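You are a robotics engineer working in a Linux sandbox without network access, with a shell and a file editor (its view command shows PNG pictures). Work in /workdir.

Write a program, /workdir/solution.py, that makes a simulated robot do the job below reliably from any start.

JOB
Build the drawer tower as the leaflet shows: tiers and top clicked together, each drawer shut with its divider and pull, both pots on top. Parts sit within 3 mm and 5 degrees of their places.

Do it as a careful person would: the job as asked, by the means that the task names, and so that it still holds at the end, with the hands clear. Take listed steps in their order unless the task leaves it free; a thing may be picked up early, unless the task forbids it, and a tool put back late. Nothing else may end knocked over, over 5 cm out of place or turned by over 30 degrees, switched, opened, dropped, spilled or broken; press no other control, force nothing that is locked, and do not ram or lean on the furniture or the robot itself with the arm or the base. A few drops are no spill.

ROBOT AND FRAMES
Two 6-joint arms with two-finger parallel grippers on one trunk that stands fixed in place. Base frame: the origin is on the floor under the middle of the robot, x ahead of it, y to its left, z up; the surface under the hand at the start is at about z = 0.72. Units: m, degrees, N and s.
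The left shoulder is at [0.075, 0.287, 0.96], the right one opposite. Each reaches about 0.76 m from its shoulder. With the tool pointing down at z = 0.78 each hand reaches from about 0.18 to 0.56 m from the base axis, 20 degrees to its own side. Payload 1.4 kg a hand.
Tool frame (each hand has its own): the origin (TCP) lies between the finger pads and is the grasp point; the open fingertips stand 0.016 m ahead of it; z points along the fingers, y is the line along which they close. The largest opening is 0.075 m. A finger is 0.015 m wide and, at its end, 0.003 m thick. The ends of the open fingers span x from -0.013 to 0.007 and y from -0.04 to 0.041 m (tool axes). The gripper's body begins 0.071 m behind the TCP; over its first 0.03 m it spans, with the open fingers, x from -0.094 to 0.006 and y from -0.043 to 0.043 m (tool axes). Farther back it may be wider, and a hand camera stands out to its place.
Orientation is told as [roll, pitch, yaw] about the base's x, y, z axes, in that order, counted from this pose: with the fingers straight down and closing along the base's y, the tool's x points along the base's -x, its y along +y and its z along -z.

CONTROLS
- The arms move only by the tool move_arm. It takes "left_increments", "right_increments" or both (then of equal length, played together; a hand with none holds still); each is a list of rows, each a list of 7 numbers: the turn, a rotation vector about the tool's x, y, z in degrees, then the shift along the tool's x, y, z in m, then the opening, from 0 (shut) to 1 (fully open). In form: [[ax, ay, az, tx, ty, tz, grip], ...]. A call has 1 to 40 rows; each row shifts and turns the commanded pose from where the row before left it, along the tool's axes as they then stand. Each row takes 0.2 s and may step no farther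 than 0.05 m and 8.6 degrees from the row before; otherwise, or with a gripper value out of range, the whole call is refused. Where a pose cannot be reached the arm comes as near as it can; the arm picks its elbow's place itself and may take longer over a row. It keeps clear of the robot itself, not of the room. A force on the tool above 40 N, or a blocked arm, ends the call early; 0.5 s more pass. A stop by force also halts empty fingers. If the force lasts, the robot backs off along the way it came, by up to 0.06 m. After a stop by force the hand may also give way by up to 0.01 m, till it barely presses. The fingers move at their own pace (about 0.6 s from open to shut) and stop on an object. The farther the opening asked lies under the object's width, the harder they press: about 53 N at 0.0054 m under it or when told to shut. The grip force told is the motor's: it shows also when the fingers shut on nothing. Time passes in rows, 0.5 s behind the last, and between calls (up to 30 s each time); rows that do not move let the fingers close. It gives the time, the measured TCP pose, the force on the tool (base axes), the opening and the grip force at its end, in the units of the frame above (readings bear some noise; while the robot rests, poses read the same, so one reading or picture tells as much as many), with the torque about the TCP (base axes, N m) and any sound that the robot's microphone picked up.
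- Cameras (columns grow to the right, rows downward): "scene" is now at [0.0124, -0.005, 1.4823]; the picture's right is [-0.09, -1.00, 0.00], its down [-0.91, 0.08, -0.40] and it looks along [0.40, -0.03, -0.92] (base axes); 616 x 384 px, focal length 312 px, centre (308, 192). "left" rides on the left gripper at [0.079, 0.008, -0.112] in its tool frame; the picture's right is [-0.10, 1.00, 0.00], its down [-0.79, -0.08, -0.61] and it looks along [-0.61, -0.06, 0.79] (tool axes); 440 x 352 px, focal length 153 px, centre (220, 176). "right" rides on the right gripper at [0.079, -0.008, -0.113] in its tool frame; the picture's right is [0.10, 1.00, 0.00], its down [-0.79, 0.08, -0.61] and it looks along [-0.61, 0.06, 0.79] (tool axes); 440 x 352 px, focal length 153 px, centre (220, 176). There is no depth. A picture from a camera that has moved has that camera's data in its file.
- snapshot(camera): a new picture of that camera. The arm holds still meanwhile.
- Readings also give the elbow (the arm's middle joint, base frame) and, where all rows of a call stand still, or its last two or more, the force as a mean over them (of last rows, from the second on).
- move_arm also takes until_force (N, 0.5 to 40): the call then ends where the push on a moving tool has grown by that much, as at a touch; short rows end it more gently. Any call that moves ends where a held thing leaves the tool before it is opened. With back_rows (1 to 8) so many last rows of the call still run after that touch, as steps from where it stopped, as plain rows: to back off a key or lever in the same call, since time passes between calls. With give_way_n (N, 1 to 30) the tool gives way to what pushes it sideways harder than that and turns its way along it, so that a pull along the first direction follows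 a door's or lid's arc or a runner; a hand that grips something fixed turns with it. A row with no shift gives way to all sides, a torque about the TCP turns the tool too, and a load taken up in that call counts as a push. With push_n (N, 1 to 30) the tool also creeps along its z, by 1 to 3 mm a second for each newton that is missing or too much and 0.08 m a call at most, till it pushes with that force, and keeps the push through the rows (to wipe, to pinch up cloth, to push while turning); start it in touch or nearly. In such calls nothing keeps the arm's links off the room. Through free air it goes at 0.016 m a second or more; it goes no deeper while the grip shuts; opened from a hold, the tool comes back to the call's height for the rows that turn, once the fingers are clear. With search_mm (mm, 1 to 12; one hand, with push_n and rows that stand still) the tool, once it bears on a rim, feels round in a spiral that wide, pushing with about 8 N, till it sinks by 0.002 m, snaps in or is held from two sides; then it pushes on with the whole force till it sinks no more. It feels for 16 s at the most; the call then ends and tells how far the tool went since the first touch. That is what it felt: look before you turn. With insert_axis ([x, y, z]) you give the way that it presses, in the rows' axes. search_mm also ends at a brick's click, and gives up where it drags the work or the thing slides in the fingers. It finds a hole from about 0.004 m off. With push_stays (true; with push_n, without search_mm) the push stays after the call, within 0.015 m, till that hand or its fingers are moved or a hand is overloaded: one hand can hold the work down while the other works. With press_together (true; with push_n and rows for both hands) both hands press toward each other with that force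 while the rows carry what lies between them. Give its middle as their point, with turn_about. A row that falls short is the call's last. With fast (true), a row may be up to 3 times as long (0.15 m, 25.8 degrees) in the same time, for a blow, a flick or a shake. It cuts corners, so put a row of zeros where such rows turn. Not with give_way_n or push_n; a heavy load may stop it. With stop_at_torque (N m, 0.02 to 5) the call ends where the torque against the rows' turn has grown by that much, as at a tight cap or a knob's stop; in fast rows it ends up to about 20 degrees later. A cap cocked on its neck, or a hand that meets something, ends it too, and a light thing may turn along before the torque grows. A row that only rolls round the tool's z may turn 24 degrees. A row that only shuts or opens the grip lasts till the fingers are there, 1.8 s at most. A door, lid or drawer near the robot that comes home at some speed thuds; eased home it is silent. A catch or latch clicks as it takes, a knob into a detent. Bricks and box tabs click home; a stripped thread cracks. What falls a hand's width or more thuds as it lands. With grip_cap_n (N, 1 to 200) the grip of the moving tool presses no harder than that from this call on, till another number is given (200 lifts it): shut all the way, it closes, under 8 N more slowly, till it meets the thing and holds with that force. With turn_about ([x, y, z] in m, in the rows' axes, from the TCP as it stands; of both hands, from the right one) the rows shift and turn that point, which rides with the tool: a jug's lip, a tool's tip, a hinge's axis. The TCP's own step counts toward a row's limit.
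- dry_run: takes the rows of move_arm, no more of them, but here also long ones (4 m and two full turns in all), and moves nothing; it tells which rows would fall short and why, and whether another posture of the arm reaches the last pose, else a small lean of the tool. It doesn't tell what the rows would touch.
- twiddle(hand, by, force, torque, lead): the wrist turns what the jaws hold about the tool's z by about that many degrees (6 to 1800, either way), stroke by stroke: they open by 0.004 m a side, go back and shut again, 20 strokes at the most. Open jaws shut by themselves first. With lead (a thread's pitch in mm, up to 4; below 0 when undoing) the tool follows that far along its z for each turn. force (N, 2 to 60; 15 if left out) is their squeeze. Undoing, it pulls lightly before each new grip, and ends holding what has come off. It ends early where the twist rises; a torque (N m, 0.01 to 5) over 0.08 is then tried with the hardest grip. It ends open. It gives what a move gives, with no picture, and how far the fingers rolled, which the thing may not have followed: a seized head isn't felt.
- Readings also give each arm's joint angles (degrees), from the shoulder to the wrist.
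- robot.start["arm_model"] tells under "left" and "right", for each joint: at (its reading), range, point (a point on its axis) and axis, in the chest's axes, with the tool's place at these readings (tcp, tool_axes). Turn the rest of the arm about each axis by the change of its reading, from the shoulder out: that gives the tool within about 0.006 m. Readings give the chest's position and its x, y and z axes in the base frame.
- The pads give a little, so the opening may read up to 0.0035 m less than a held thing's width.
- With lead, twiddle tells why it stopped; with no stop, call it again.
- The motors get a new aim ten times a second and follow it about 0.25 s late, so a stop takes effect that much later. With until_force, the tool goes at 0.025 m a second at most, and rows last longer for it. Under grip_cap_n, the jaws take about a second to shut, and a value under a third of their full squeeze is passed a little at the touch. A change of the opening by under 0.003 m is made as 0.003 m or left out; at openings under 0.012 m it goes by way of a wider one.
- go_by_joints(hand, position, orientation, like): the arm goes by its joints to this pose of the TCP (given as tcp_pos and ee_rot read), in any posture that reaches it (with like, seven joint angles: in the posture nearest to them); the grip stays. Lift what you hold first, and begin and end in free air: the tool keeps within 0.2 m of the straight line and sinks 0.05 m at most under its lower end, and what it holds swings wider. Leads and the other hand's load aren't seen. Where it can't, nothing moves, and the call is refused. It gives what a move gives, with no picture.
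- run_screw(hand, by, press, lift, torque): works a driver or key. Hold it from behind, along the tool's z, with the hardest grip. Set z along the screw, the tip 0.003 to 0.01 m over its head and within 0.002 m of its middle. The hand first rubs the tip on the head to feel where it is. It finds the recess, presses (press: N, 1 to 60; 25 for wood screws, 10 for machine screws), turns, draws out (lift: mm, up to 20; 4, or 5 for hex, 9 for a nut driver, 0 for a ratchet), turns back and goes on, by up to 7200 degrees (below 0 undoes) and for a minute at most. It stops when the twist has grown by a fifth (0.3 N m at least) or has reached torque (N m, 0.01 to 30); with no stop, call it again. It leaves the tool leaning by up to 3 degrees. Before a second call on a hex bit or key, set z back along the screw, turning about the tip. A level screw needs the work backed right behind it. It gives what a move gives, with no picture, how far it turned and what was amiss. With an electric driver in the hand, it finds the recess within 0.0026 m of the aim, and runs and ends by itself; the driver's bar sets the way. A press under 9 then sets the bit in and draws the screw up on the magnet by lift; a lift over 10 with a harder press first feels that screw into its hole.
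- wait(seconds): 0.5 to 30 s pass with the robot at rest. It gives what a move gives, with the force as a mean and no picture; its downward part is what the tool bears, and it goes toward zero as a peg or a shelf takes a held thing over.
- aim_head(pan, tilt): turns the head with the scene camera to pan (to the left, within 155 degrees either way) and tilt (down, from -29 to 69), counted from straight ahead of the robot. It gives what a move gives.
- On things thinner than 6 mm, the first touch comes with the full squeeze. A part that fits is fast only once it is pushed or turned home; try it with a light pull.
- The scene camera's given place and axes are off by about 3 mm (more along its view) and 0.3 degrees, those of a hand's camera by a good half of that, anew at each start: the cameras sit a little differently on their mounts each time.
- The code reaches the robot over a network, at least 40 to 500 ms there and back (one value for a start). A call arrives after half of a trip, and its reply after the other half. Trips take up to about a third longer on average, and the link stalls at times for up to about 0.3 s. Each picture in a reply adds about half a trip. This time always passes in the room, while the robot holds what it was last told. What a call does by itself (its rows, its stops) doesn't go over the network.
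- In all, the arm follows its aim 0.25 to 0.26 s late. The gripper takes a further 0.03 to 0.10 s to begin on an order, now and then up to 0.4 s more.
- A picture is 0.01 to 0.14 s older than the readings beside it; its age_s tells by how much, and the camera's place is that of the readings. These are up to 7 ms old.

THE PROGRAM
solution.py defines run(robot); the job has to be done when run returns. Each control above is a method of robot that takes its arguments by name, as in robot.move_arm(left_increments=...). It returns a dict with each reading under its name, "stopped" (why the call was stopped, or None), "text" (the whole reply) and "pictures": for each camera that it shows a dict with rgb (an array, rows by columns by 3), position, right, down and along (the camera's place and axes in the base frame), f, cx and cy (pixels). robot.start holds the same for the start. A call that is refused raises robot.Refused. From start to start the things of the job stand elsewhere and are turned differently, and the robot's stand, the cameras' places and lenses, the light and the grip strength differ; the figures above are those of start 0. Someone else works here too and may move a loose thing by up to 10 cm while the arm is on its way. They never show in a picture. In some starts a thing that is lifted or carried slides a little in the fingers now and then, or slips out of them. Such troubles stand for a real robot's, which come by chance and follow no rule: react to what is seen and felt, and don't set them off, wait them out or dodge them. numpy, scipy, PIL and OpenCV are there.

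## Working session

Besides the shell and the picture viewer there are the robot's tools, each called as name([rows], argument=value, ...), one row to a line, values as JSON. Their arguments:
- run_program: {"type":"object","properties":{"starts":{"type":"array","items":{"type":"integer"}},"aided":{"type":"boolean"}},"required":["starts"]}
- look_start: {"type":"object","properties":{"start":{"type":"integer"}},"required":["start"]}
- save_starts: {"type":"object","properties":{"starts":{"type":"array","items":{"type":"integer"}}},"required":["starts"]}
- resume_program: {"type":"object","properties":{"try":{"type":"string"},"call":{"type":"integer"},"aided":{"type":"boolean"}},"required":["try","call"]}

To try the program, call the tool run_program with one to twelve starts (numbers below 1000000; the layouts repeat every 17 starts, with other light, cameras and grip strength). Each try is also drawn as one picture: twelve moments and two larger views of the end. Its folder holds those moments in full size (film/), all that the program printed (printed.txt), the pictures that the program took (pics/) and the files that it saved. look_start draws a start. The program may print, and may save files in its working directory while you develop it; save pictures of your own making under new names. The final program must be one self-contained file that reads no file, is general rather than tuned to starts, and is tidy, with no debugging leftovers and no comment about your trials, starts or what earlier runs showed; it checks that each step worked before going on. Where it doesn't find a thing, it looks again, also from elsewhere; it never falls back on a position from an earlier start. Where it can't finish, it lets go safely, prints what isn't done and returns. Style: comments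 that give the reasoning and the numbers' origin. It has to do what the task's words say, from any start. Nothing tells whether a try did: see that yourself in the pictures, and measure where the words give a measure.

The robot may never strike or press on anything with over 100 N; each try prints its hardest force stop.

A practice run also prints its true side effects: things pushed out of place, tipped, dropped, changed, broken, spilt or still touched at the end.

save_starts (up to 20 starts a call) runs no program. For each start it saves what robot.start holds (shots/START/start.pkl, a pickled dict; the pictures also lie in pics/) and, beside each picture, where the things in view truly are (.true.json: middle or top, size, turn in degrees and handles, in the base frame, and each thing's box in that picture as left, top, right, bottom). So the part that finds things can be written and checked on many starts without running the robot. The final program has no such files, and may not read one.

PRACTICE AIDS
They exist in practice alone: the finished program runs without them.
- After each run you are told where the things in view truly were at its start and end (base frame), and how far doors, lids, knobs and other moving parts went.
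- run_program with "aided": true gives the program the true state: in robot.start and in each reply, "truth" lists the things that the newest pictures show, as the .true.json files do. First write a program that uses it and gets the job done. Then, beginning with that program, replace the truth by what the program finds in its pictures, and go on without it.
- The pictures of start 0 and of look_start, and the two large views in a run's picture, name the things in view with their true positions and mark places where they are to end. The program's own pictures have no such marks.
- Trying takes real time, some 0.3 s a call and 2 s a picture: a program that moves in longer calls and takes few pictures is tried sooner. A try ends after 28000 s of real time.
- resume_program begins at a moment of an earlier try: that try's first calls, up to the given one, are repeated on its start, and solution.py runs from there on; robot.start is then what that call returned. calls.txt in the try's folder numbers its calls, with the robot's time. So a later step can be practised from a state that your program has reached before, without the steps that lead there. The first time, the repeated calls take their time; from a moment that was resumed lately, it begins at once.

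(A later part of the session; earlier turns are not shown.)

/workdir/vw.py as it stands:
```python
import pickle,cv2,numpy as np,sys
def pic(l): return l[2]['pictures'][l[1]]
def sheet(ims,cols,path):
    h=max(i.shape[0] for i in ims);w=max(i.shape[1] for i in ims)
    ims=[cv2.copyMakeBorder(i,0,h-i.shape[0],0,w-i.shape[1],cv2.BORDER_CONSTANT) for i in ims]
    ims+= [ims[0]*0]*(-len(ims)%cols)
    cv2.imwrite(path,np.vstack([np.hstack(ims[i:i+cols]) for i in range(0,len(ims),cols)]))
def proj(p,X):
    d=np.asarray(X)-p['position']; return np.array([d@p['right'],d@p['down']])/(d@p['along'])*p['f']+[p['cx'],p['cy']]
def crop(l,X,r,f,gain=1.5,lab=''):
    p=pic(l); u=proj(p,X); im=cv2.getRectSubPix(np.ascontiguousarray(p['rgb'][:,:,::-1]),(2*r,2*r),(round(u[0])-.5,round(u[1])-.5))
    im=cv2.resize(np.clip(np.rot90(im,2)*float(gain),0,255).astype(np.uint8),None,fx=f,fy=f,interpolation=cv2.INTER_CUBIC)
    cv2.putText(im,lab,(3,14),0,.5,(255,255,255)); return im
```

```bash
cd /workdir && cat src/80_job.py
```

```text
# ---------------------------------------------------------------------------------------------
# The job.
# ---------------------------------------------------------------------------------------------

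class Joint:
    """How a part goes into its seat on another part.

    The fits have about half a millimetre of play, less than the arm's scatter. So the part goes in
    tilted, its lowest corner (the pivot) well inside the opening; it is dragged until that corner
    meets the wall, and set straight on the way down. The soft arm makes a drag of 4 mm about 1 N.
    A step is the pivot's x, y, z from its seated place (mm) and the pitch and roll (degrees).
    A part that is less than its catch (mm) over the seat can only go down into it."""

    def __init__(self, seat, pivot, entry, rest, play, catch=3.5, nod=0):
        self.seat, self.pivot, self.play, self.catch = pose(np.array(seat) * MM), np.array(pivot) * MM, play, catch * MM
        self.entry, self.rest, self.rise = entry, rest, (entry[0][2] + 10) * MM
        self.at_rest = self.seat @ turned_about(self.pivot * Y, nod * DEG * X)

    def poses(self, steps, side, sweep=1):
        """A side of -1 mirrors the steps; with a wider sweep they begin farther inside the opening."""
        return [self.seat @ pose(np.array([side * (x * sweep if x < 0 else x), y, z]) * MM)
                @ turned_about(self.pivot * (side, 1, 1), np.radians([pitch, side * roll, 0]))
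                for x, y, z, pitch, roll in steps]

    def stages(self, carrier, side):
        """What a grasp has to allow: the way down from above, and the lowest pose with the full tilt."""
        return [*rising(self.rise), carrier.pose @ self.poses(self.entry, side)[1] @ inverse(carrier.pose @ self.seat)]


# The walls' top is 37 mm over the seat. Going in with its back first, the drawer turns the tier
# into line like the blades of scissors. The last step shuts it.
DRAWER_JOINT = Joint((0, -1.5, 6.7), (42.4, 59.4, 0),
                     [(-3, -5, 46, -4, 7), (-3, -5, 33, -4, 7), (3.5, -5, 33, -4, 7), (4, -5, 29, -4, 2), (2.5, -4.5, 23, -2, 0)],
                     [(1, -4, 12, 0, 0), (0, -3, 1, 0, 0), (0, 4, 0, 0, 0)], spread((0.3, 1.5, 0.1), (0.1, 0.1, 0.3)), catch=20)
# The inner flange rides on the wall's top, 19.5 mm over the seat, till the outer one, hanging lower,
# is stopped by the wall; then one groove drops over the wall, and is dragged to the notch's side.
PULL_JOINT = Joint((0, -64.9, 15.5), (13, 7, 0),
                   [(-1.5, -3.2, 24, 12, 13), (-1.5, -3.2, 17, 12, 13), (-1, 3.5, 17, 12, 13), (5, 1.5, 16.5, 7, 12),
                    (4, 0.7, 13, 2, 3), (2, 0, 10, 0, 0)],
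                   [(0, 2, 3, 0, 0), (0, 2.5, -1.5, 0, 0)], spread((0.3, 0.4, 0.2), (1.5, 0.5, 1)), catch=14.5, nod=3)
# The rails are flared at the top, 31 mm over the seat; only the length is tight.
DIVIDER_JOINT = Joint((0, 12, 4), (39, 0, 0),
                      [(-2.8, 0, 37, 0, 7), (-2.8, 0, 26.5, 0, 7), (4.5, 0, 26.5, 0, 7), (3.5, 0.5, 22, 0, 2), (1.5, 1.5, 17, 0, 0)],
                      [(0, 2.5, 3, 0, 0), (0, 2.5, -1.5, 0, 0)], spread((0.3, 0.4, 0.2), (1.5, 0.2, 0.5)), catch=19)
# The pegs, 6 mm high, find their holes from 1.5 mm off; a spiral under a growing load does the rest.
TIER_JOINT = Joint((0, 0, 44), (0, 0, 0),
                   [(0, 0, 10, 0, 0), (0, 0, 3.5, 0, 0)]
                   + [(r * np.cos(r * 5), r * np.sin(r * 5), 4.5 - r, 0, 0) for r in np.arange(1.5, 4.2, 0.2)] + [(0, 0, -1.5, 0, 0)],
                   [], spread((0.2, 0.2, 0.7), 0.2))
POT_JOINT = Joint((20, -28, 9), (20, 20, 0),
                  [(-2.5, -2.5, 12, -9, 9), (-2.5, -2.5, 1.5, -9, 9), (3.5, 3.5, 1.5, -9, 9), (3.5, 3.5, 0, -2, 2), (0, 0, -2, 0, 0)],
                  [], spread((0.4, 0.4, 0.3), (0.1, 0.1, 1)))
CUP_JOINT = Joint((-20, 28, 9), (22, 0, 0),
                  [(-3, 0, 12, 0, 9), (-3, 0, 1.5, 0, 9), (4, 0, 1.5, 0, 9), (4, 0, 0, 0, 2), (0, 0, -2, 0, 0)],
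                  [], spread((0.4, 0.4, 0.3), 0.1))

SITE = Solid([box(-52 - 12, 52 + 12, -62 - 30, 62 + 8, 0, 155)])  # the tower, with room for fingers
ELBOW_ROOM = Solid([np.vstack([circle(130, 0, 12), circle(130, 50, 12)])])  # all that a leaning gripper sweeps
CLICK_FORCES = (4, 14, 20, 25, 31)  # N; push fits take up to 24 N, and the joints' friction eats some
DRAWER_SLIDE = spread((0, 2, 0), 0)
SHUTTING_OVERSHOOTS = (4 * MM, 6 * MM, 9 * MM)  # the arm gives that much under 1 to 2 N, too little to shift the tower
SWEEPS = (1, 1, 2, 2, 1)
PATIENCE = 8  # setbacks in a row


def alike(thing, T):
    """The poses that a part's symmetry makes the same as T."""
    return [T @ upright(0, 0, 0, angle) for angle in np.arange(0, 2 * np.pi - 0.01, max(thing.shape.period, np.pi / 4))]


class Job(Handling):
    def __init__(self, robot):
        super().__init__(robot)
        self.site, self.mishaps = None, (Setback, robot.Refused)

    def choose_site(self):
        """Where both hands reach with the fingers straight down and little is in the way. The front
        faces the right arm, which has the pulls and dividers on its side."""
        options = []
        for x, y in itertools.product(np.arange(0.30, 0.56, 0.01), np.arange(-0.1, 0.05, 0.01)):
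            T = upright(x, y, BOARD_TOP, -45 * DEG)
            overhang = max(0, self.bench.off_board(carry(T, TIER.outline)).max())
            options.append((np.hypot(x - 0.34, y + 0.02) + 0.025 * len(self.blockers(T)) + 10 * overhang, T))
        self.site = min(options, key=first_of)[1]

    def blockers(self, site):
        return [thing for thing in self.bench.loose() if thing is not self.bench.tiers[0]
                and SITE.distance(carry(inverse(site) @ thing.pose, thing.shape.outline)).min() < 0]

    def cut_off(self):
        """The parts that no hand could take beside the finished tower."""
        fixed, ways = self.bench.fixed, self.planner.ways_to_take
        return [thing for thing in self.bench.loose() if thing is not self.bench.tiers[0]
                and distances(thing.pose, self.site) < 0.3 and not ways(thing, [*fixed, (SITE, self.site, None)])[0]]

    def fetch(self, thing, goals, waiting=()):
        """Ends with the part in a hand, in a grasp that suits one of the goals; on the way it may be
        put down and taken anew. Without goals, any place will do that leaves room for the waiting parts."""
        for arm in self.bench.arms:
            if arm.held not in (None, thing):
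                self.clear_away(arm.held)
        reserved = [(ELBOW_ROOM, other.pose, None) for other in waiting]
        for _ in range(7):
            move = self.take(thing, lambda: self.planner.plan(thing, goals, (SITE, self.site, None), reserved))
            if move is None:
                neighbour = self.planner.in_the_way(thing, waiting) or next(iter(self.blockers(self.site)), None)
                if len(waiting) > 1 or neighbour in (None, thing, *waiting):
                    break
                self.clear_away(neighbour, [*waiting, thing])
            elif not goals or any(move.goal is goal for goal, _ in goals):
                return move
            else:
                self.put_down(move.arm, move.goal)
        raise Setback(f'there is no way to grasp the {thing.name}')

    def clear_away(self, thing, waiting=()):
        move = self.fetch(thing, [], waiting)
        self.put_down(move.arm, move.goal)

    def set_base(self, base):
        for pull in self.bench.pulls:
            if pull.found and not pull.examined:
                self.inspect(pull)
        for in_the_way in (lambda: self.blockers(self.site), self.cut_off):
            for thing in in_the_way():
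                self.clear_away(thing)
        move = self.fetch(base, [(self.site, PLAIN_LIFT)])
        self.put_down(move.arm, move.goal)
        base.built = True

    def offset(self, thing, carrier, seat):
        """Where a part is, counted from a seat and in its axes."""
        return motion_to(inverse(carrier.pose @ seat) @ thing.pose, np.eye(4))

    def watch_tower(self, arm):
        tower = self.bench.tower()
        return any(thing in tower for thing in self.watch(arm, tower))

    def shake(self, touched, share):
        """Touching the tower may shift it, or a drawer in it."""
        self.bench.tiers[0].loosen(share * standing(2, 1.5))
        if touched.shape is DRAWER:
            touched.loosen(share * DRAWER_SLIDE)

    def height_over(self, thing, T):
        """How far the highest corner of a part's underside is over that underside at pose T."""
        return carry(inverse(T) @ thing.pose, thing.shape.outline * (1, 1, 0))[:, 2].max()

    def insert(self, arm, carrier, joint, side, sweep):
        """One try at bringing the held part home. Tells whether its seat has caught it."""
        thing = arm.held

        def tools(steps):
            return [carrier.pose @ T @ inverse(thing.local) for T in joint.poses(steps, side, sweep)]

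        self.slide(arm, tools(joint.entry)[0])
        self.watch_tower(arm)
        self.settle(arm, tools(joint.entry)[0], 1.5 * MM)
        self.slide(arm, *tools(joint.entry)[1:], pace=0.004, free=False)
        if joint.rest and self.height_over(thing, carrier.pose @ joint.poses(joint.entry, side)[-1]) < 4.5 * MM:
            self.slide(arm, *tools(joint.rest), pace=0.006, free=False)
        self.shake(carrier, 1)
        self.watch_tower(arm)
        # Each wrong place at that depth is 5 mm off or more. Between the side walls there is none.
        beside = np.abs(self.offset(thing, carrier, joint.seat)) - joint.play
        return self.height_over(thing, carrier.pose @ joint.seat) < joint.catch and beside[bool(joint.rest):2].max() < 3.5 * MM

    def build_in(self, thing, carrier, joint):
        seat = carrier.pose @ joint.seat
        move = self.fetch(thing, [(T, joint.stages(carrier, side)) for T in alike(thing, seat) for side in (1, -1)])
        arm = move.arm
        thing.turn_nearest_to(thing.pose @ inverse(move.goal) @ seat)
        # A big part hides the tower when it is right over it, so the first look is from one side.
        tool = lifted(seat, joint.rise + 0.01) @ inverse(thing.local)
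        aside = [pose(share * (seat - tool)[:3, 3] * (1, 1, 0)) @ tool for share in (1.2, 0.6, 0)]
        self.travel_to(arm, aside[int(np.argmax(np.isfinite(posture_cost(arm, np.array(aside)))))])
        if not self.watch_tower(arm):
            raise Setback('the tower is not in its place')
        grasp, snaps = self.planner.grasps_of(thing)[:1], arm.snaps
        sides = [side for side in (1, -1) if (arm, 0) in self.planner.holds(thing, seat, grasp, joint.stages(carrier, side))]
        for side, sweep in zip(itertools.cycle(sides or (1, -1)), SWEEPS):
            over = lifted(carrier.pose @ joint.seat, joint.rise) @ inverse(thing.local)
            self.slide(arm, lifted(arm.hand.pose, max(0, (over - arm.hand.pose)[2, 3])), over)
            if self.insert(arm, carrier, joint, side, sweep):
                return self.let_go(arm, carrier, joint, arm.snaps > snaps)
        if thing.shape is not DIVIDER:  # it may lie otherwise in the fingers than it seems to, so take it anew
            self.back_off(arm)
            self.clear_away(thing)
        raise Setback(f'the {thing.name} would not go in')

    def let_go(self, arm, carrier, joint, snapped):
        """A part that the fingers held askew sticks on the way down. Let go, it rights itself and drops;
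        a light push with the shut fingers makes sure of that."""
        thing = arm.held
        clear, stuck = above(thing, arm.hand.pose, 0.025), self.height_over(thing, carrier.pose @ joint.seat) > 3.5 * MM
        self.release(arm)
        thing.put(carrier.pose @ joint.at_rest, joint.play, carrier)
        thing.home = joint is TIER_JOINT and snapped
        self.withdraw(arm, clear)
        if stuck:
            arm.grip(0.0)
            self.slide(arm, above(thing, clear, -0.004), pace=0.008, free=False)
            self.withdraw(arm, above(thing, clear, 0.025))
            arm.grip(arm.grasp.opening)
        self.shake(carrier, 0.5)
        if not self.seen_seated(arm, thing):
            raise Setback(f'the {thing.name} is not in its seat')
        thing.built = True

    def seen_seated(self, arm, thing):
        things = [*self.bench.tower(), thing]
        return thing in self.look(arm, things) or any(
            thing in self.look(arm, things) for arm in self.views_of(carry(thing.pose, thing.shape.middle), 2))

    def click(self, thing):
        """Presses with shut fingers on a tier's floor, amid its four pegs, ever harder till it snaps."""
        floor = (1 - thing.shape.hit(Z, -Z[None])[0][0]) / MM
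        pokes = [grasp for along, y in itertools.product((X, Y, unit(X + Y), unit(X - Y)), (4, 2))
                 for grasp in pinches(thing.shape, (0, y, floor), along, 0, -4, gaps=(0,), cost=(4 - y) / 4)]
        ways = self.planner.holds(thing, thing.pose, pokes, rising(0.05))
        if not ways:
            raise Setback(f'no hand can press on the {thing.name}')
        arm, index = min(ways, key=lambda way: ways[way] + (way[0] in self.parked))
        self.travel_to(arm, above(thing, thing.pose @ pokes[index].pose, 0.02), 0.0)
        if thing not in self.look(arm, self.bench.tower()):
            raise Setback('the tower is not in its place')
        tool, snaps = lifted(thing.pose @ pokes[index].pose, -4 * MM), arm.snaps
        self.slide(arm, lifted(tool, 0.008))
        self.settle(arm, lifted(tool, 0.008), 1.5 * MM)
        angles = arm.hand.solve([tool], arm.hand.angles)[0][0]
        for force in CLICK_FORCES:
            if arm.snaps == snaps:
                self.press(arm, angles, force)
        self.shake(thing, 1)
        thing.home, thing.tries = arm.snaps > snaps, thing.tries + 1
        self.back_off(arm)
        if not thing.home:
            raise Setback(f'the {thing.name} did not click')

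    def stands_out(self, drawer):
        return -self.offset(drawer, drawer.carrier, DRAWER_JOINT.seat)[1]

    def pushes(self, pull, way):
        """The cheapest arm and tool pose, told in the tier's frame, with the shut fingertips on the
        knob of a shut drawer, that is also free so far before it."""
        tier = pull.carrier.carrier.pose
        knob = tier @ DRAWER_JOINT.seat @ PULL_JOINT.seat @ pose((0, PULL.low[1], 0.009))
        skin, tips = gripper_skin(0), np.array([(x, y, TIP) for x in (-8.5 * MM, 7 * MM) for y in (-3 * MM, 3 * MM)])
        before, ends, nearness = pose(-way * knob[:3, 1]), [], []
        for side, lean, roll in itertools.product(np.radians([0, 35, -35, 60, -60]), np.radians([25, 40, 55]), np.arange(12) * 30 * DEG):
            R = turn(side * Z) @ turn(lean * X) @ turn(roll * Z) @ FINGERS_DOWN
            tool = knob @ pose(-max(tips @ R.T, key=lambda tip: tip[1]), R)
            if clearance(carry(before @ tool, skin), self.bench.obstacles()) > 5 * MM \
                    and clearance(carry(tool, skin), self.bench.obstacles([pull, pull.carrier])) > 5 * MM:
                ends.append(tool)
                nearness.append(2 - clearance(carry(tool, BODY_SKIN), self.bench.obstacles(), 0.04) / 0.02)
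        stages = np.array(ends), before @ ends, before @ ends @ pose(-0.04 * Z)
        options = [(cost + nearness[i] + (arm in self.parked), i, arm) for arm in self.bench.arms if ends
                   for i, cost in enumerate(np.max([posture_cost(arm, tools) for tools in stages], 0))]
        cost, i, arm = min(options, key=first_of, default=(np.inf, 0, None))
        if not np.isfinite(cost):
            raise Setback('no hand can reach a pull')
        return arm, inverse(tier) @ ends[i]

    def shut(self, pull):
        """Looks at a drawer from in front, and pushes it home by its knob till it is seen to be shut."""
        bench, drawer = self.bench, pull.carrier
        way = max(self.stands_out(drawer), 0) + 0.012
        arm, touch = self.pushes(pull, way)

        def tool(beyond):
            return drawer.carrier.pose @ pose(beyond * Y) @ touch

        self.travel_to(arm, tool(-way) @ pose(-0.04 * Z), 0.0)
        for beyond in (*SHUTTING_OVERSHOOTS, None):
            for other in bench.drawers:
                other.loosen(DRAWER_SLIDE)
            seen = self.look(arm, [*bench.tower(), *bench.drawers, *bench.pulls])
            if not any(thing in seen for thing in bench.tower()):
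                raise Setback('the tower is not in its place')
            measured = (pull in seen or drawer in seen) and np.linalg.norm(drawer.doubt(drawer.carrier)[:3]) < 0.8 * MM
            drawer.home = measured and self.stands_out(drawer) < 0.8 * MM
            if drawer.home:
                return
            if beyond is None:
                drawer.tries += 1
                raise Setback('a drawer would not shut')
            self.slide(arm, tool(-way))
            self.settle(arm, tool(-way), 1.5 * MM)
            self.slide(arm, tool(beyond), pace=0.003, free=False)
            self.slide(arm, tool(-way), tool(-way) @ pose(-0.04 * Z))
            self.shake(drawer, 1)

    def next_step(self):
        """The first step of the leaflet that is not done yet, as (parts that would do, carrier, joint)."""
        bench = self.bench

        def built_on(carrier, things):
            return next((thing for thing in things if thing.built and thing.carrier is carrier), None)

        steps = []
        for tier, upper in zip(bench.tiers, [*bench.tiers[1:], bench.tray]):
            drawer = built_on(tier, bench.drawers)
            steps += [(bench.drawers, tier, DRAWER_JOINT), (bench.pulls, drawer, PULL_JOINT),
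                      (bench.dividers, drawer, DIVIDER_JOINT), ([upper], tier, TIER_JOINT)]
        steps += [([bench.pot], bench.tray, POT_JOINT), ([bench.cup], bench.tray, CUP_JOINT)]
        return next((step for step in steps if not built_on(step[1], step[0])), None)

    def nearest(self, things):
        """A part that is in a hand, else the one next to the tower."""
        spare = [thing for thing in things if thing.found and not thing.built]
        if not spare:
            raise Setback(f'no {things[0].name} is to be found')
        return min(spare, key=lambda thing: distances(thing.pose, self.site) - isinstance(thing.carrier, Hand))

    def find_tower(self):
        """Makes sure of the tower's place; it may have been pushed or moved by up to 10 cm."""
        bench, tower = self.bench, self.bench.tower()
        close_views = map(bench.close_view, self.views_of(tower[0].pose[:3, 3], 2, 0.32))
        for view in itertools.chain([bench.overview()], close_views):
            before = bench.belief.snapshot()
            for doubt in (standing(2, 2), standing(35, 12)):
                bench.tiers[0].loosen(doubt)
                if tower[0] in bench.align(view, tower):
                    self.site = bench.tiers[0].pose
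                    return
                bench.belief.restore(before)

    def review(self, thing, joint):
        """A part was let go in its seat but not seen there. If it turns out to sit amiss, it is taken anew."""
        thing.loosen(spread(3, 4))
        views = self.views_of(carry(thing.pose, thing.shape.middle), 3)
        if not sum(thing in self.look(arm, [*self.bench.tower(), thing]) for arm in views):
            thing.forget()
        else:
            thing.built = (np.abs(self.offset(thing, thing.carrier, joint.seat)) < spread(2, 5) + 2 * joint.play).all()

    def recover(self):
        """After a setback: hands clear, and a fresh look at the tower."""
        for arm in self.bench.arms:
            if arm not in self.parked:
                self.back_off(arm)
        self.park_both()
        if self.bench.tower():
            self.find_tower()
        things, carrier, joint = self.next_step() or ([], None, None)
        for thing in things:
            if thing.carrier is carrier and not thing.built:
                self.review(thing, joint)

    def advance(self):
        """Does the next thing that is to be done. Tells whether there was one."""
        bench, step = self.bench, self.next_step()
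        unclicked = [thing for thing in (*bench.tiers[1:], bench.tray) if thing.built and not thing.home and thing.tries < 2]
        unshut = [pull for pull in bench.pulls if pull.built and not pull.carrier.home and pull.carrier.tries < 3]
        if self.site is None:
            self.take_stock()
            self.choose_site()
        elif unclicked:
            self.click(unclicked[0])
        elif step:
            self.check_stock()
            if bench.tiers[0].built:
                self.build_in(self.nearest(step[0]), *step[1:])
            else:
                self.set_base(self.nearest(bench.tiers[:1]))
        elif unshut:
            self.shut(max(unshut, key=lambda pull: pull.pose[2, 3]))
        else:
            return False
        return True

    def work(self):
        """Goes on, step by step, till all is done or one step has failed too often."""
        setbacks = 0
        while setbacks < PATIENCE:
            try:
                if setbacks:
                    self.recover()
                if not self.advance():
                    return
                setbacks = 0
            except self.mishaps as setback:
                print('Setback:', setback)
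                setbacks += 1
            for arm in self.bench.arms:
                arm.shunned = arm.shunned + [arm.bound_for] * (arm not in self.parked) if setbacks else []

    def leave(self):
        """Puts down what is still held, and takes the hands away from the work."""
        for arm in self.bench.arms:
            with contextlib.suppress(*self.mishaps):
                if arm not in self.parked:
                    self.back_off(arm)
            for _ in range(3):
                with contextlib.suppress(*self.mishaps):
                    if arm.held:
                        self.clear_away(arm.held)
                    self.park(arm)

    def left_undone(self):
        bench = self.bench
        return ([f'the {thing.name} is not built in' for thing in bench.things if not thing.built]
                + [f'the {thing.name} was not heard to click' for thing in (*bench.tiers[1:], bench.tray) if thing.built and not thing.home]
                + ['a drawer was not seen shut' for drawer in bench.drawers if drawer.built and not drawer.home])


def run(robot):
    job = Job(robot)
    job.work()
    job.leave()
    undone = job.left_undone()
    print('Not done: ' + '; '.join(undone) + '.' if undone else 'The drawer tower is built.')
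```

```bash
cd /workdir && cat dev.py drop.py; echo ------; cat x2.py; echo -----; cat t28.py ld.py sd.py; cat ed.py sm.sh
```

```text
"""dev harness: logging robot, checkpoints, overlays"""
import os,sys,glob,traceback
from dv import *
import core
class Log:
    def __init__(s,robot,n=0): s.r=robot; s.n=n; s.start=robot.start; s.Refused=robot.Refused; s.truth=robot.start.get('truth'); s.calls=[]; s.clock=0; s.loud=False; s.npic=0; s.meta=[]
    def __getattr__(s,name):
        def call(**kw):
            r=getattr(s.r,name)(**kw); s.n+=1
            if name=='snapshot': s.truth=r.get('truth'); s.npic+=1
            if 'clock' in r: s.clock=r['clock']
            s.last=r; s.calls.append((s.n,name,kw,{k:v for k,v in r.items() if k!='pictures'}))
            extra=[l for l in r.get('text','').split('\n') if l and not l.startswith(('left_','right_','clock','chest','head','left joints','right joints'))] if name not in('snapshot','dry_run') else []
            if extra or r.get('stopped'): print('!! [%d t=%.0f %s]'%(s.n,s.clock,name),r.get('stopped'),'|'.join(extra)[:400])
            return r
        return call
NAMES={id(v):k for k,v in vars(core).items() if isinstance(v,(Solid,Joint))}
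def save(job,name):
    class P(pickle.Pickler):
        def persistent_id(s,o): return 'robot' if isinstance(o,Log) else 'Setback' if o is job.mishaps else NAMES.get(id(o))
    n=job.bench.robot.n; P(open('ck_%s.pkl'%name,'wb')).dump((n,job)); print('== checkpoint',name,'call',n,'t=%.0f'%job.bench.robot.clock,'real %.0f'%(time.time()-T0))
def load(path,robot=None):
    log=Log(robot) if robot else None
    class U(pickle.Unpickler):
        def persistent_load(s,k): return log if k=='robot' else getattr(core,k)
    n,job=U(open(path,'rb')).load()
    if log: log.n=n
    job.planner=Planner(job.bench); job.bench.fixed=[(PLATE,np.eye(4),None)]+job.bench.fixed[1:]
    for a in job.bench.arms: a.hand.__dict__.setdefault('barred',[]); a.__dict__.setdefault('snaps',0); a.__dict__.setdefault('shunned',[]); a.__dict__.setdefault('bound_for',a.hand.angles)
    for t in job.bench.things: t.__dict__.setdefault('tries',0); t.__dict__.setdefault('lead',0)
    job.mishaps=(Setback,robot.Refused) if robot else (Setback,)
    return job
VERB=[True]; FAILS=[4]; T0=time.time()
def nm(x): return x.name.replace(' ','_')
_observe=Bench.observe
def observe(s,view,wanted=(),besides=()):
    t=time.time(); loc={w:w.local for w in wanted}; sets=_observe(s,view,wanted,besides); r=s.robot
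    jump=[(nm(w),(motion_to(w.local,loc[w])/SC).round(1)) for w in wanted if np.abs(motion_to(w.local,loc[w])/SC).max()>2.5]
    if VERB[0]:
        print('  look %d %.1fs'%(r.n,time.time()-t),' '.join('%s:%d/%.2f/%.2f'%(nm(x),e.border.sum(),e.support(),e.hits().mean()) for x,e in sets.items()),*['LOST:'+nm(w) for w in wanted if w not in sets],*['JUMP %s %s'%j for j in jump])
    os.makedirs('ov',exist_ok=True); cv2.imwrite('ov/%04d.jpg'%r.n,overlay(view,list(sets.values())+edges_of(s,view,[w for w in wanted if w not in sets]),2,crop=False,flip=view.frame is not s.head),[1,90])
    os.makedirs('raw',exist_ok=True); cv2.imwrite('raw/%04d.png'%r.n,view.rgb[:,:,::-1].astype(np.uint8))
    r.meta.append(dict(n=r.n,f=view.f,centre=view.centre,cam=view.frame.pose,light=s.light[view.frame],truth=r.truth,seen=[s.things.index(t) for t in sets],
        things=[(t.pose,t.found,isinstance(t.carrier,Hand)) for t in s.things],hands=[(a.hand.pose,a.reading('gripper_width')) for a in s.arms]))
    return sets
Bench.observe=observe
def rep(arm,tool,tag=''):
    print('  ',tag,'n=%d'%arm.robot.n,'off',(motion_to(arm.hand.pose,tool)/SC).round(1),'F',arm.reading('wrist_force'),'w',arm.reading('gripper_width'))
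def truerel(j,thing,carrier,seat):
    tr=j.bench.robot.truth
    if not tr: return ''
    def T(th):
        m=carry(th.pose,th.shape.middle); c=[t for t in tr if KIND.get(t['name']) is th.shape and np.linalg.norm(m-t['centre'])<.025]
        if not c: return None,0
        t=min(c,key=lambda t:np.linalg.norm(m-t['centre'])); return upright(*(np.array(t['centre'])-Z*th.shape.middle[2]),t['yaw']*DEG),t['tilt']
    (A,ta),(B,tb)=T(carrier),T(thing)
    if A is None or B is None: return 'true ?'
    m=motion_to(inverse(A@seat)@B,np.eye(4))/SC; p=thing.shape.period/DEG
    return 'true %s tilt %d'%(np.r_[m[:3],(m[5]+p/2)%p-p/2].round(1),tb)
def hook(cls,name,after=None,before=None):
    f=getattr(cls,name)
    def g(*a,**k):
        pre=before(*a,**k) if before else None
        r=f(*a,**k)
        if after: after(r,*a,**k)
        return r
    setattr(cls,name,g)
hook(Job,'insert',lambda r,j,arm,c,joint,side,sweep:print(' insert',nm(arm.held),side*sweep,'OK' if r else 'FAILED',(j.offset(arm.held,c,joint.seat)/SC).round(1),truerel(j,arm.held,c,joint.seat)))
hook(Job,'build_in',lambda r,j,t,c,joint:print(' built',nm(t),(j.offset(t,c,joint.seat)/SC).round(1),truerel(j,t,c,joint.seat)),lambda j,t,c,joint:print('STEP',nm(t),t.pose[:2,3],'n=%d'%j.bench.robot.n))
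hook(Job,'grasp',lambda r,j,arm,t,g,skew:print(' grasp',nm(t),arm.side,'skew %s'%(skew/DEG)*bool(skew.any()),(g.pose[:3,3]/MM).round(),'x',g.pose[:3,0].round(1),'w %.1f'%(arm.reading('gripper_width')/MM),'n=%d'%j.bench.robot.n))
hook(Job,'put_down',None,lambda j,arm,goal:print(' put_down',nm(arm.held),goal[:2,3]))
hook(Bench,'survey',lambda r,b,v,things,*a:print(' survey n=%d'%b.robot.n,len(things),'wanted; not met:',[nm(t) for t in things if t not in r]))
hook(Bench,'moved_things',lambda r,b,v:r and print(' MOVED',[nm(t) for t in r]))
def main(robot,f,ck=None):
    job=load(ck,robot) if ck else None
    log=job.bench.robot if ck else Log(robot)
    pickle.dump(robot.start,open('start.pkl','wb')); out=sys.stdout; sys.stdout=open('log.txt','w',buffering=1)
    try: f(job or Job(log))
    except Exception: traceback.print_exc(file=sys.stdout); traceback.print_exc(file=out,limit=-1)
    sys.stdout=out
    pickle.dump(log.calls,open('calls.pkl','wb')); pickle.dump(log.meta,open('meta.pkl','wb'))
hook(Job,'shut',lambda r,j,p:print(' shut ok',drawers(j)),lambda j,p:print(' shut',p.pose[2,3].round(3)))
hook(Job,'click',lambda r,j,t:print(' clicked',nm(t)))
def drawers(j): return [('%.1f'%(j.offset(d,d.carrier,DRAWER_JOINT.seat)[1]/MM),truerel(j,d,d.carrier,DRAWER_JOINT.seat)) for d in sorted(j.bench.drawers,key=lambda d:d.pose[2,3]) if d.built]
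def _route(r,p,arm,goal):
    if r is None: p.bench.last_goal=(arm.side,goal)
hook(Planner,'route',_route)
def guarded(name):
    f=getattr(Job,name)
    def g(j):
        n=sum(t.built for t in j.bench.things); fresh=j.site is None
        try: r=f(j)
        except j.mishaps as e:
            print('SETBACK n=%d'%j.bench.robot.n,e,[f.name for f in traceback.extract_tb(e.__traceback__) if f.name!='g']); j.bad=True; save(j,'b%d'%j.bench.robot.n); raise
        j.bad=False
        if fresh and name=='advance': save(j,'stock')
        if sum(t.built for t in j.bench.things)>n: save(j,'s%d'%n)
        return r
    setattr(Job,name,g)
guarded('advance'); guarded('recover')
def whole(j):
    core.PATIENCE=FAILS[0]
    if getattr(j,'bad',False):
        try: j.recover()
        except j.mishaps: pass
    j.work(); j.leave(); print('UNDONE %s'%j.left_undone() if j.left_undone() else 'DONE')
"""dev: let go of parts in mid-carry"""
from dev import *
DROP={}; RNG=np.random.default_rng(0)
_follow=Arm.follow
def follow(s,path,pace=.04,free=True,extra=None,**o):
    if s.held is not None and DROP.get('now') and pace==.04 and free:
        aims,_=s.aims_for(path,pace,np.zeros((len(path),6)))
        if len(aims)>7:
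            k=int(RNG.integers(2,min(len(aims),38))); rows=s.increments(aims[:k+2]); DROP['now']=False
            for r in rows[k:]: r[6]=min(1,(s.grasp.width+.007)/FULL_OPENING)
            s.note(s.robot.move_arm(**{s.side+'_increments':rows})); s.aim=aims[:k+2][-1]
            print('DROP',s.held.name,'row',k,'of',len(aims),'at',s.held.pose[:3,3],'n=%d'%s.robot.n)
            s.grip(s.grasp.width+.007); s.grip(0.); return False
    return _follow(s,path,pace,free,extra,**o)
Arm.follow=follow
def keep(view):
    view.frame=SimpleNamespace(pose=view.frame.pose); return view
def stats(j,seed):
    global RNG
    RNG=np.random.default_rng(seed); b=j.bench; core.PATIENCE=3
    n=int(RNG.integers(2,7))
    while sum(t.built for t in b.things)<n:
        try: j.advance()
        except j.mishaps: j.recover()
    todo=[t for t in b.things if not t.built]; todo=[todo[i] for i in RNG.permutation(len(todo))]; todo.sort(key=lambda t:t.shape.radius>.06); out=[]; gone=[]
    for t in todo:
        try:
            m=j.fetch(t,[]); DROP['now']=True
            top=max(x.pose[2,3] for x in b.tower())
            j.travel_to(m.arm,pose((*j.site[:2,3],top+.08),j.site[:3,:3])@inverse(t.local) if RNG.random()<.6 else lifted(m.goal,.03)@inverse(t.local))
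        except j.mishaps as e: print(e)
        DROP['now']=False
        try:
            for a in b.arms:
                if a.held: j.clear_away(a.held)
            if t.found: j.recover(); continue
            j.recover(); v=b.overview(); tr=b.robot.truth
            c=[x for x in tr if KIND.get(x['name']) is t.shape and all(np.linalg.norm(carry(o.pose,o.shape.middle)-x['centre'])>.012 for o in b.things if o.found and o.shape is t.shape) and all(np.linalg.norm(np.array(g)-x['centre'])>.004 for g in gone)]
            print('LIES',t.name,[(x['centre'],x['tilt']) for x in c],'seeds',np.array(b.seeds(v,t,.12))[:3])
            if not c: continue
            x=c[0]; gone.append(x['centre']); views=[keep(v)]
            for a in j.views_of(np.array(x['centre'])+RNG.normal(0,.008,3),3,.17+1.5*t.shape.radius):
                v=b.close_view(a); b.observe(v); views.append(keep(v))
            nmz={id(v):k for k,v in vars(core).items() if isinstance(v,Solid)}
            for v in views: v.hands=[(('F',1 if s is FINGERS[1] else -1) if s in FINGERS.values() else nmz[id(s)],T) for s,T in v.hands]
            out.append(dict(name=t.name,shape=nmz[id(t.shape)],colour=t.colour,truth=x,views=[dict(rgb=v.rgb.astype(np.uint8),f=v.f,centre=v.centre,pose=v.frame.pose,hands=v.hands,light=v.light) for v in views],
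                 solids=[(nmz[id(s)],T,c) for s,T,c in b.obstacles([t])],board=b.board))
            pickle.dump(out,open('drops.pkl','wb'))
            b.fixed.append((HEAP[int(t.shape.radius>.06)],pose(x['centre']),t.colour))
        except j.mishaps as e: print(e)
core.HEAP0,core.HEAP1=HEAP=[Solid([box(-22,22,-22,22,-12,12)]),Solid([box(-60,60,-60,60,-25,30)])]
NAMES.update({id(core.HEAP0):'HEAP0',id(core.HEAP1):'HEAP1'})
_sc=View.sort_colours
def sc(s,c,l): s.light=c,l; _sc(s,c,l)
View.sort_colours=sc
------
from dev import *
def f(j):
    b=j.bench; L,R=b.arms; j.park_both()
    gB=[g for g in j.planner.grasps[DIVIDER] if abs(g.pose[0,3]-.008)<1e-4 and g.pose[0,0]<-.99][0]
    best=None
    for s in (1,-1):
        RA=np.c_[X,-s*Z,s*Y]; A=pose(np.array([-.032,0,.015])-TIP*RA[:,2],RA)
        for yaw,roll,x in itertools.product(np.arange(12)*30*DEG,np.radians([-60,-45,-30,30,45,60]),(.3,.36,.42)):
            T=pose((x,0,.9),turn(yaw*Z)@turn(roll*X)); c=posture_cost(R,np.array([T@A,pose(-.07*T[:3,0])@T@A]))+posture_cost(L,np.array([T@gB.pose]))
            if best is None or c.max()<best[0]: best=c.max(),T,A,yaw/DEG,roll/DEG
    _,T,A,*r=best; print(best[0],r,T[:3,3])
    j.travel_to(L,T@gB.pose,.017); j.parked.add(L)
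    j.travel_to(R,pose(-.07*T[:3,0])@T@A,.03)
    for d in (.05,.04,.03,.02,.01,0,-.008):
        ok=R.follow(R.line(pose(-d*T[:3,0])@T@A),pace=.01); print(d,ok,(inverse(L.read_pose())@R.read_pose())[:3,3],R.reading('wrist_force'))
        if not ok: break
    cv2.imwrite('a.png',b.robot.snapshot(camera='scene')['pictures']['scene']['rgb'][:,:,::-1]); cv2.imwrite('b.png',b.robot.snapshot(camera='left')['pictures']['left']['rgb'][::-1,::-1,::-1])
-----
from ld import *
from multiprocessing import Pool
import sys
class B(Bench):
    def __init__(s,d): s.board=d['board']; s.ob=[(sol(n),T,c) for n,T,c in d['solids']]
    def obstacles(s,besides=()): return s.ob
def views_of(d):
    vs=[]
    for w in d['views']:
        v=View(dict(rgb=w['rgb'],f=w['f'],cx=w['centre'][0]+.5,cy=w['centre'][1]+.5),SimpleNamespace(pose=w['pose']),[]); v.hands=[(sol(n),T) for n,T in w['hands']]; v.sort_colours(*w['light']); vs.append(v)
    return vs
def one(i):
    d=D[i]; b=B(d); vs=views_of(d); t=SimpleNamespace(name=d['name'],shape=sol(d['shape']),colour=d['colour']); t0=time.time()
    c=np.array(d['truth']['centre']); spot=c-unit(vs[0].eye-c)*min(.03,c[2]-BOARD_TOP)+np.random.default_rng(i).normal(0,.15*t.shape.radius,3)*(1,1,0)
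    res,scratch,dbl=b.locate(vs,t,spot)
    k=int(np.argmax([r[0] for r in res])); ev,T,sup=res[k]
    rival=max([r[0] for r in res if not alongside(T,nearest_alike(t.shape,r[1],T),8,20)],default=0)
    e=(carry(T,t.shape.middle)-c)/MM; dt=tilt_of(T)/DEG-d['truth']['tilt']
    dbl.put(T,spread(1,1)); sets=fit(vs,[dbl],b.obstacles,1.5)
    pickle.dump([overlay(e.view,[e],3 if t.shape.radius<.05 else 2) for e in sets],open('v/d%d.pkl'%i,'wb'))
    return '%s%2d %-7s tilt %3d rank %2d ev %4d rival %4d sup %.2f err %s %d  %.0fs'%('!' if np.abs(e).max()>8 or min(abs(dt),abs(180-tilt_of(T)/DEG-d['truth']['tilt']) if t.shape in (DIVIDER,PULL) else 99)>6 else ' ',i,d['shape'],d['truth']['tilt'],k,ev,rival,sup,e.round().astype(int),dt,time.time()-t0)
if __name__=='__main__':
    for r in Pool(2).imap(one,eval(sys.argv[1])): print(r,flush=True)
from dv import *
import core,glob
core.HEAP0,core.HEAP1=[Solid([box(-22,22,-22,22,-12,12)]),Solid([box(-60,60,-60,60,-25,30)])]
def sol(n): return FINGERS[n[1]] if isinstance(n,tuple) else getattr(core,n)
D=[dict(d,run=f[5:8]+':'+f.split('start')[1].split('/')[0]) for f in sorted(glob.glob('runs/04[45]*/drops.pkl')) for d in pickle.load(open(f,'rb'))]
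if __name__=='__main__':
    for k in ('PULL','DIVIDER','POT','CUP','DRAWER','TIER','TRAY'):
        print(k,' '.join('%d:%d/%d'%(i,d['truth']['tilt'],1000*(d['truth']['centre'][2]-BOARD_TOP)) for i,d in enumerate(D) if d['shape']==k))
import pickle,sys,cv2
from vw import sheet
ims=[]
for i in sys.argv[1].split(','):
    row=pickle.load(open('v/d%s.pkl'%i,'rb'))[-3:]; sz=int(sys.argv[2])
    for im in row:
        k=sz/max(im.shape[:2]); im=cv2.resize(im,None,fx=k,fy=k); cv2.putText(im,i,(2,12),0,.45,(255,255,255)); ims.append(im)
sheet(ims,int(sys.argv[3]),'v/a.png')
def sub(path, old, new, count=1):
    path=[p for p in __import__('glob').glob('/workdir/src/%s*'%path)][0] if path[0].isdigit() else path
    s=open(path).read()
    assert s.count(old)>=1, (path, old)
    assert count!=1 or s.count(old)==1, (path, old, s.count(old))
    open(path,'w').write(s.replace(old,new))
#!/bin/bash
# sm.sh RUN[:start] : the unusual lines of each log
r=${1%%:*}; s=${1#*:}; [ "$s" = "$1" ] && s='*'
for d in runs/$(printf %03d $r)_start$s; do echo "## $d $(grep -c ^DONE $d/log.txt)"; grep -E 'SETBACK|UNDONE|FAILED|MOVED|!!|Error|skew|Refused' $d/log.txt | grep -v 'None heard: snap' | sed -E "s/_tier//g; s/  */ /g; s/'//g; s/\[advance, /[/; s/^UNDONE.*/UNDONE/" | awk '{k=$1 $2 $3; if ($1=="SETBACK") k=$3 $4 $5 $6 $7; if (k==p) n++; else n=0; p=k; if (n<'${3:-2}') print; else if (n=='${3:-2}') print " ..."}' | cut -c1-${2:-130} | head -${4:-16}; done
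```

View /workdir/v/a.png

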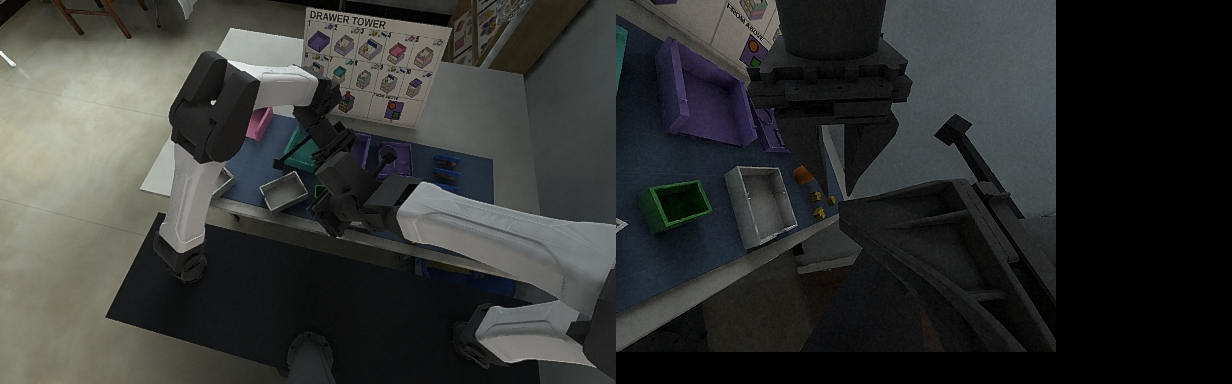

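```bash
cd /workdir && python3 ld.py; nproc; cat dv.py | head -60
```

```text
PULL 5:0/10 6:0/10 8:0/10 18:0/10 23:180/10 33:0/10
DIVIDER 1:0/15 2:90/1 3:90/1 4:61/70 7:81/28 9:95/17 15:90/12 16:71/6 17:90/1 24:82/8 26:82/6 27:95/12 34:36/41 35:0/15 43:90/1 44:90/29 45:90/1
POT 10:0/17 25:90/20 36:90/20 42:0/28
CUP 0:0/30 32:61/44
DRAWER 13:37/50 20:0/17 28:33/38 29:0/17 38:20/40 39:27/43 48:0/17
TIER 11:0/25 12:19/49 21:0/25 22:32/64 30:0/25 31:0/25 37:26/57 41:0/25 46:19/50 49:10/36
TRAY 14:2/13 19:0/10 40:0/19 47:45/44
2
"""dev helpers on top of core"""
from core import *
import pickle,time,json
from vw import sheet,pic
np.set_printoptions(precision=3,suppress=True,linewidth=170)
SC=spread(1,1)
KIND={'small drawer':DRAWER,'top tray':TRAY,'drawer pull':PULL,'drawer divider':DIVIDER,'pen cup':CUP,'clip pot':POT,'drawer tier':TIER}
def err(thing,truth):
    """(dx,dy,dz mm, dyaw deg) against the nearest true thing of that kind"""
    m=carry(thing.pose,thing.shape.middle)
    c=[t for t in truth if KIND.get(t['name']) is thing.shape]
    if not c: return np.full(4,np.nan)
    t=min(c,key=lambda t:np.linalg.norm(m-t['centre'])); p=thing.shape.period
    return np.r_[(m-t['centre'])/MM,((yaw_of(thing.pose)-t['yaw']*DEG+p/2)%p-p/2)/DEG]
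def overlay(view,sets,f=3,gain=1.4,crop=True,flip=True):
    im=cv2.resize(np.clip(view.rgb[:,:,::-1]*gain,0,255).astype(np.uint8),None,fx=f,fy=f,interpolation=cv2.INTER_CUBIC); U=[]
    for e in sets:
        u=e.drawn(e.thing.pose)[0]; U.append(u)
        for (x,y),b,h in zip(((u+.5)*f-.5).round().astype(int),e.border,e.hits()):
            if x>=0 and y>=0: im[y:y+1+(f>2)*b,x:x+1+(f>2)*b]=(0,0,255) if not h else (0,255,0) if b else (255,255,0)
    if crop and U:
        U=np.vstack(U); lo=np.maximum((U.min(0)-8)*f,0).astype(int); hi=((U.max(0)+8)*f).astype(int); im=im[lo[1]:hi[1],lo[0]:hi[0]]
    return np.ascontiguousarray(np.rot90(im,2)) if flip else im
def edges_of(b,view,things):
    out=[]
    for t in things:
        e=Edges(view,t,t.pose,b.obstacles([t]))
        if len(e): e.measure(1); out.append(e)
    return out
class Fake:
    def __init__(s,start): s.start=start
```

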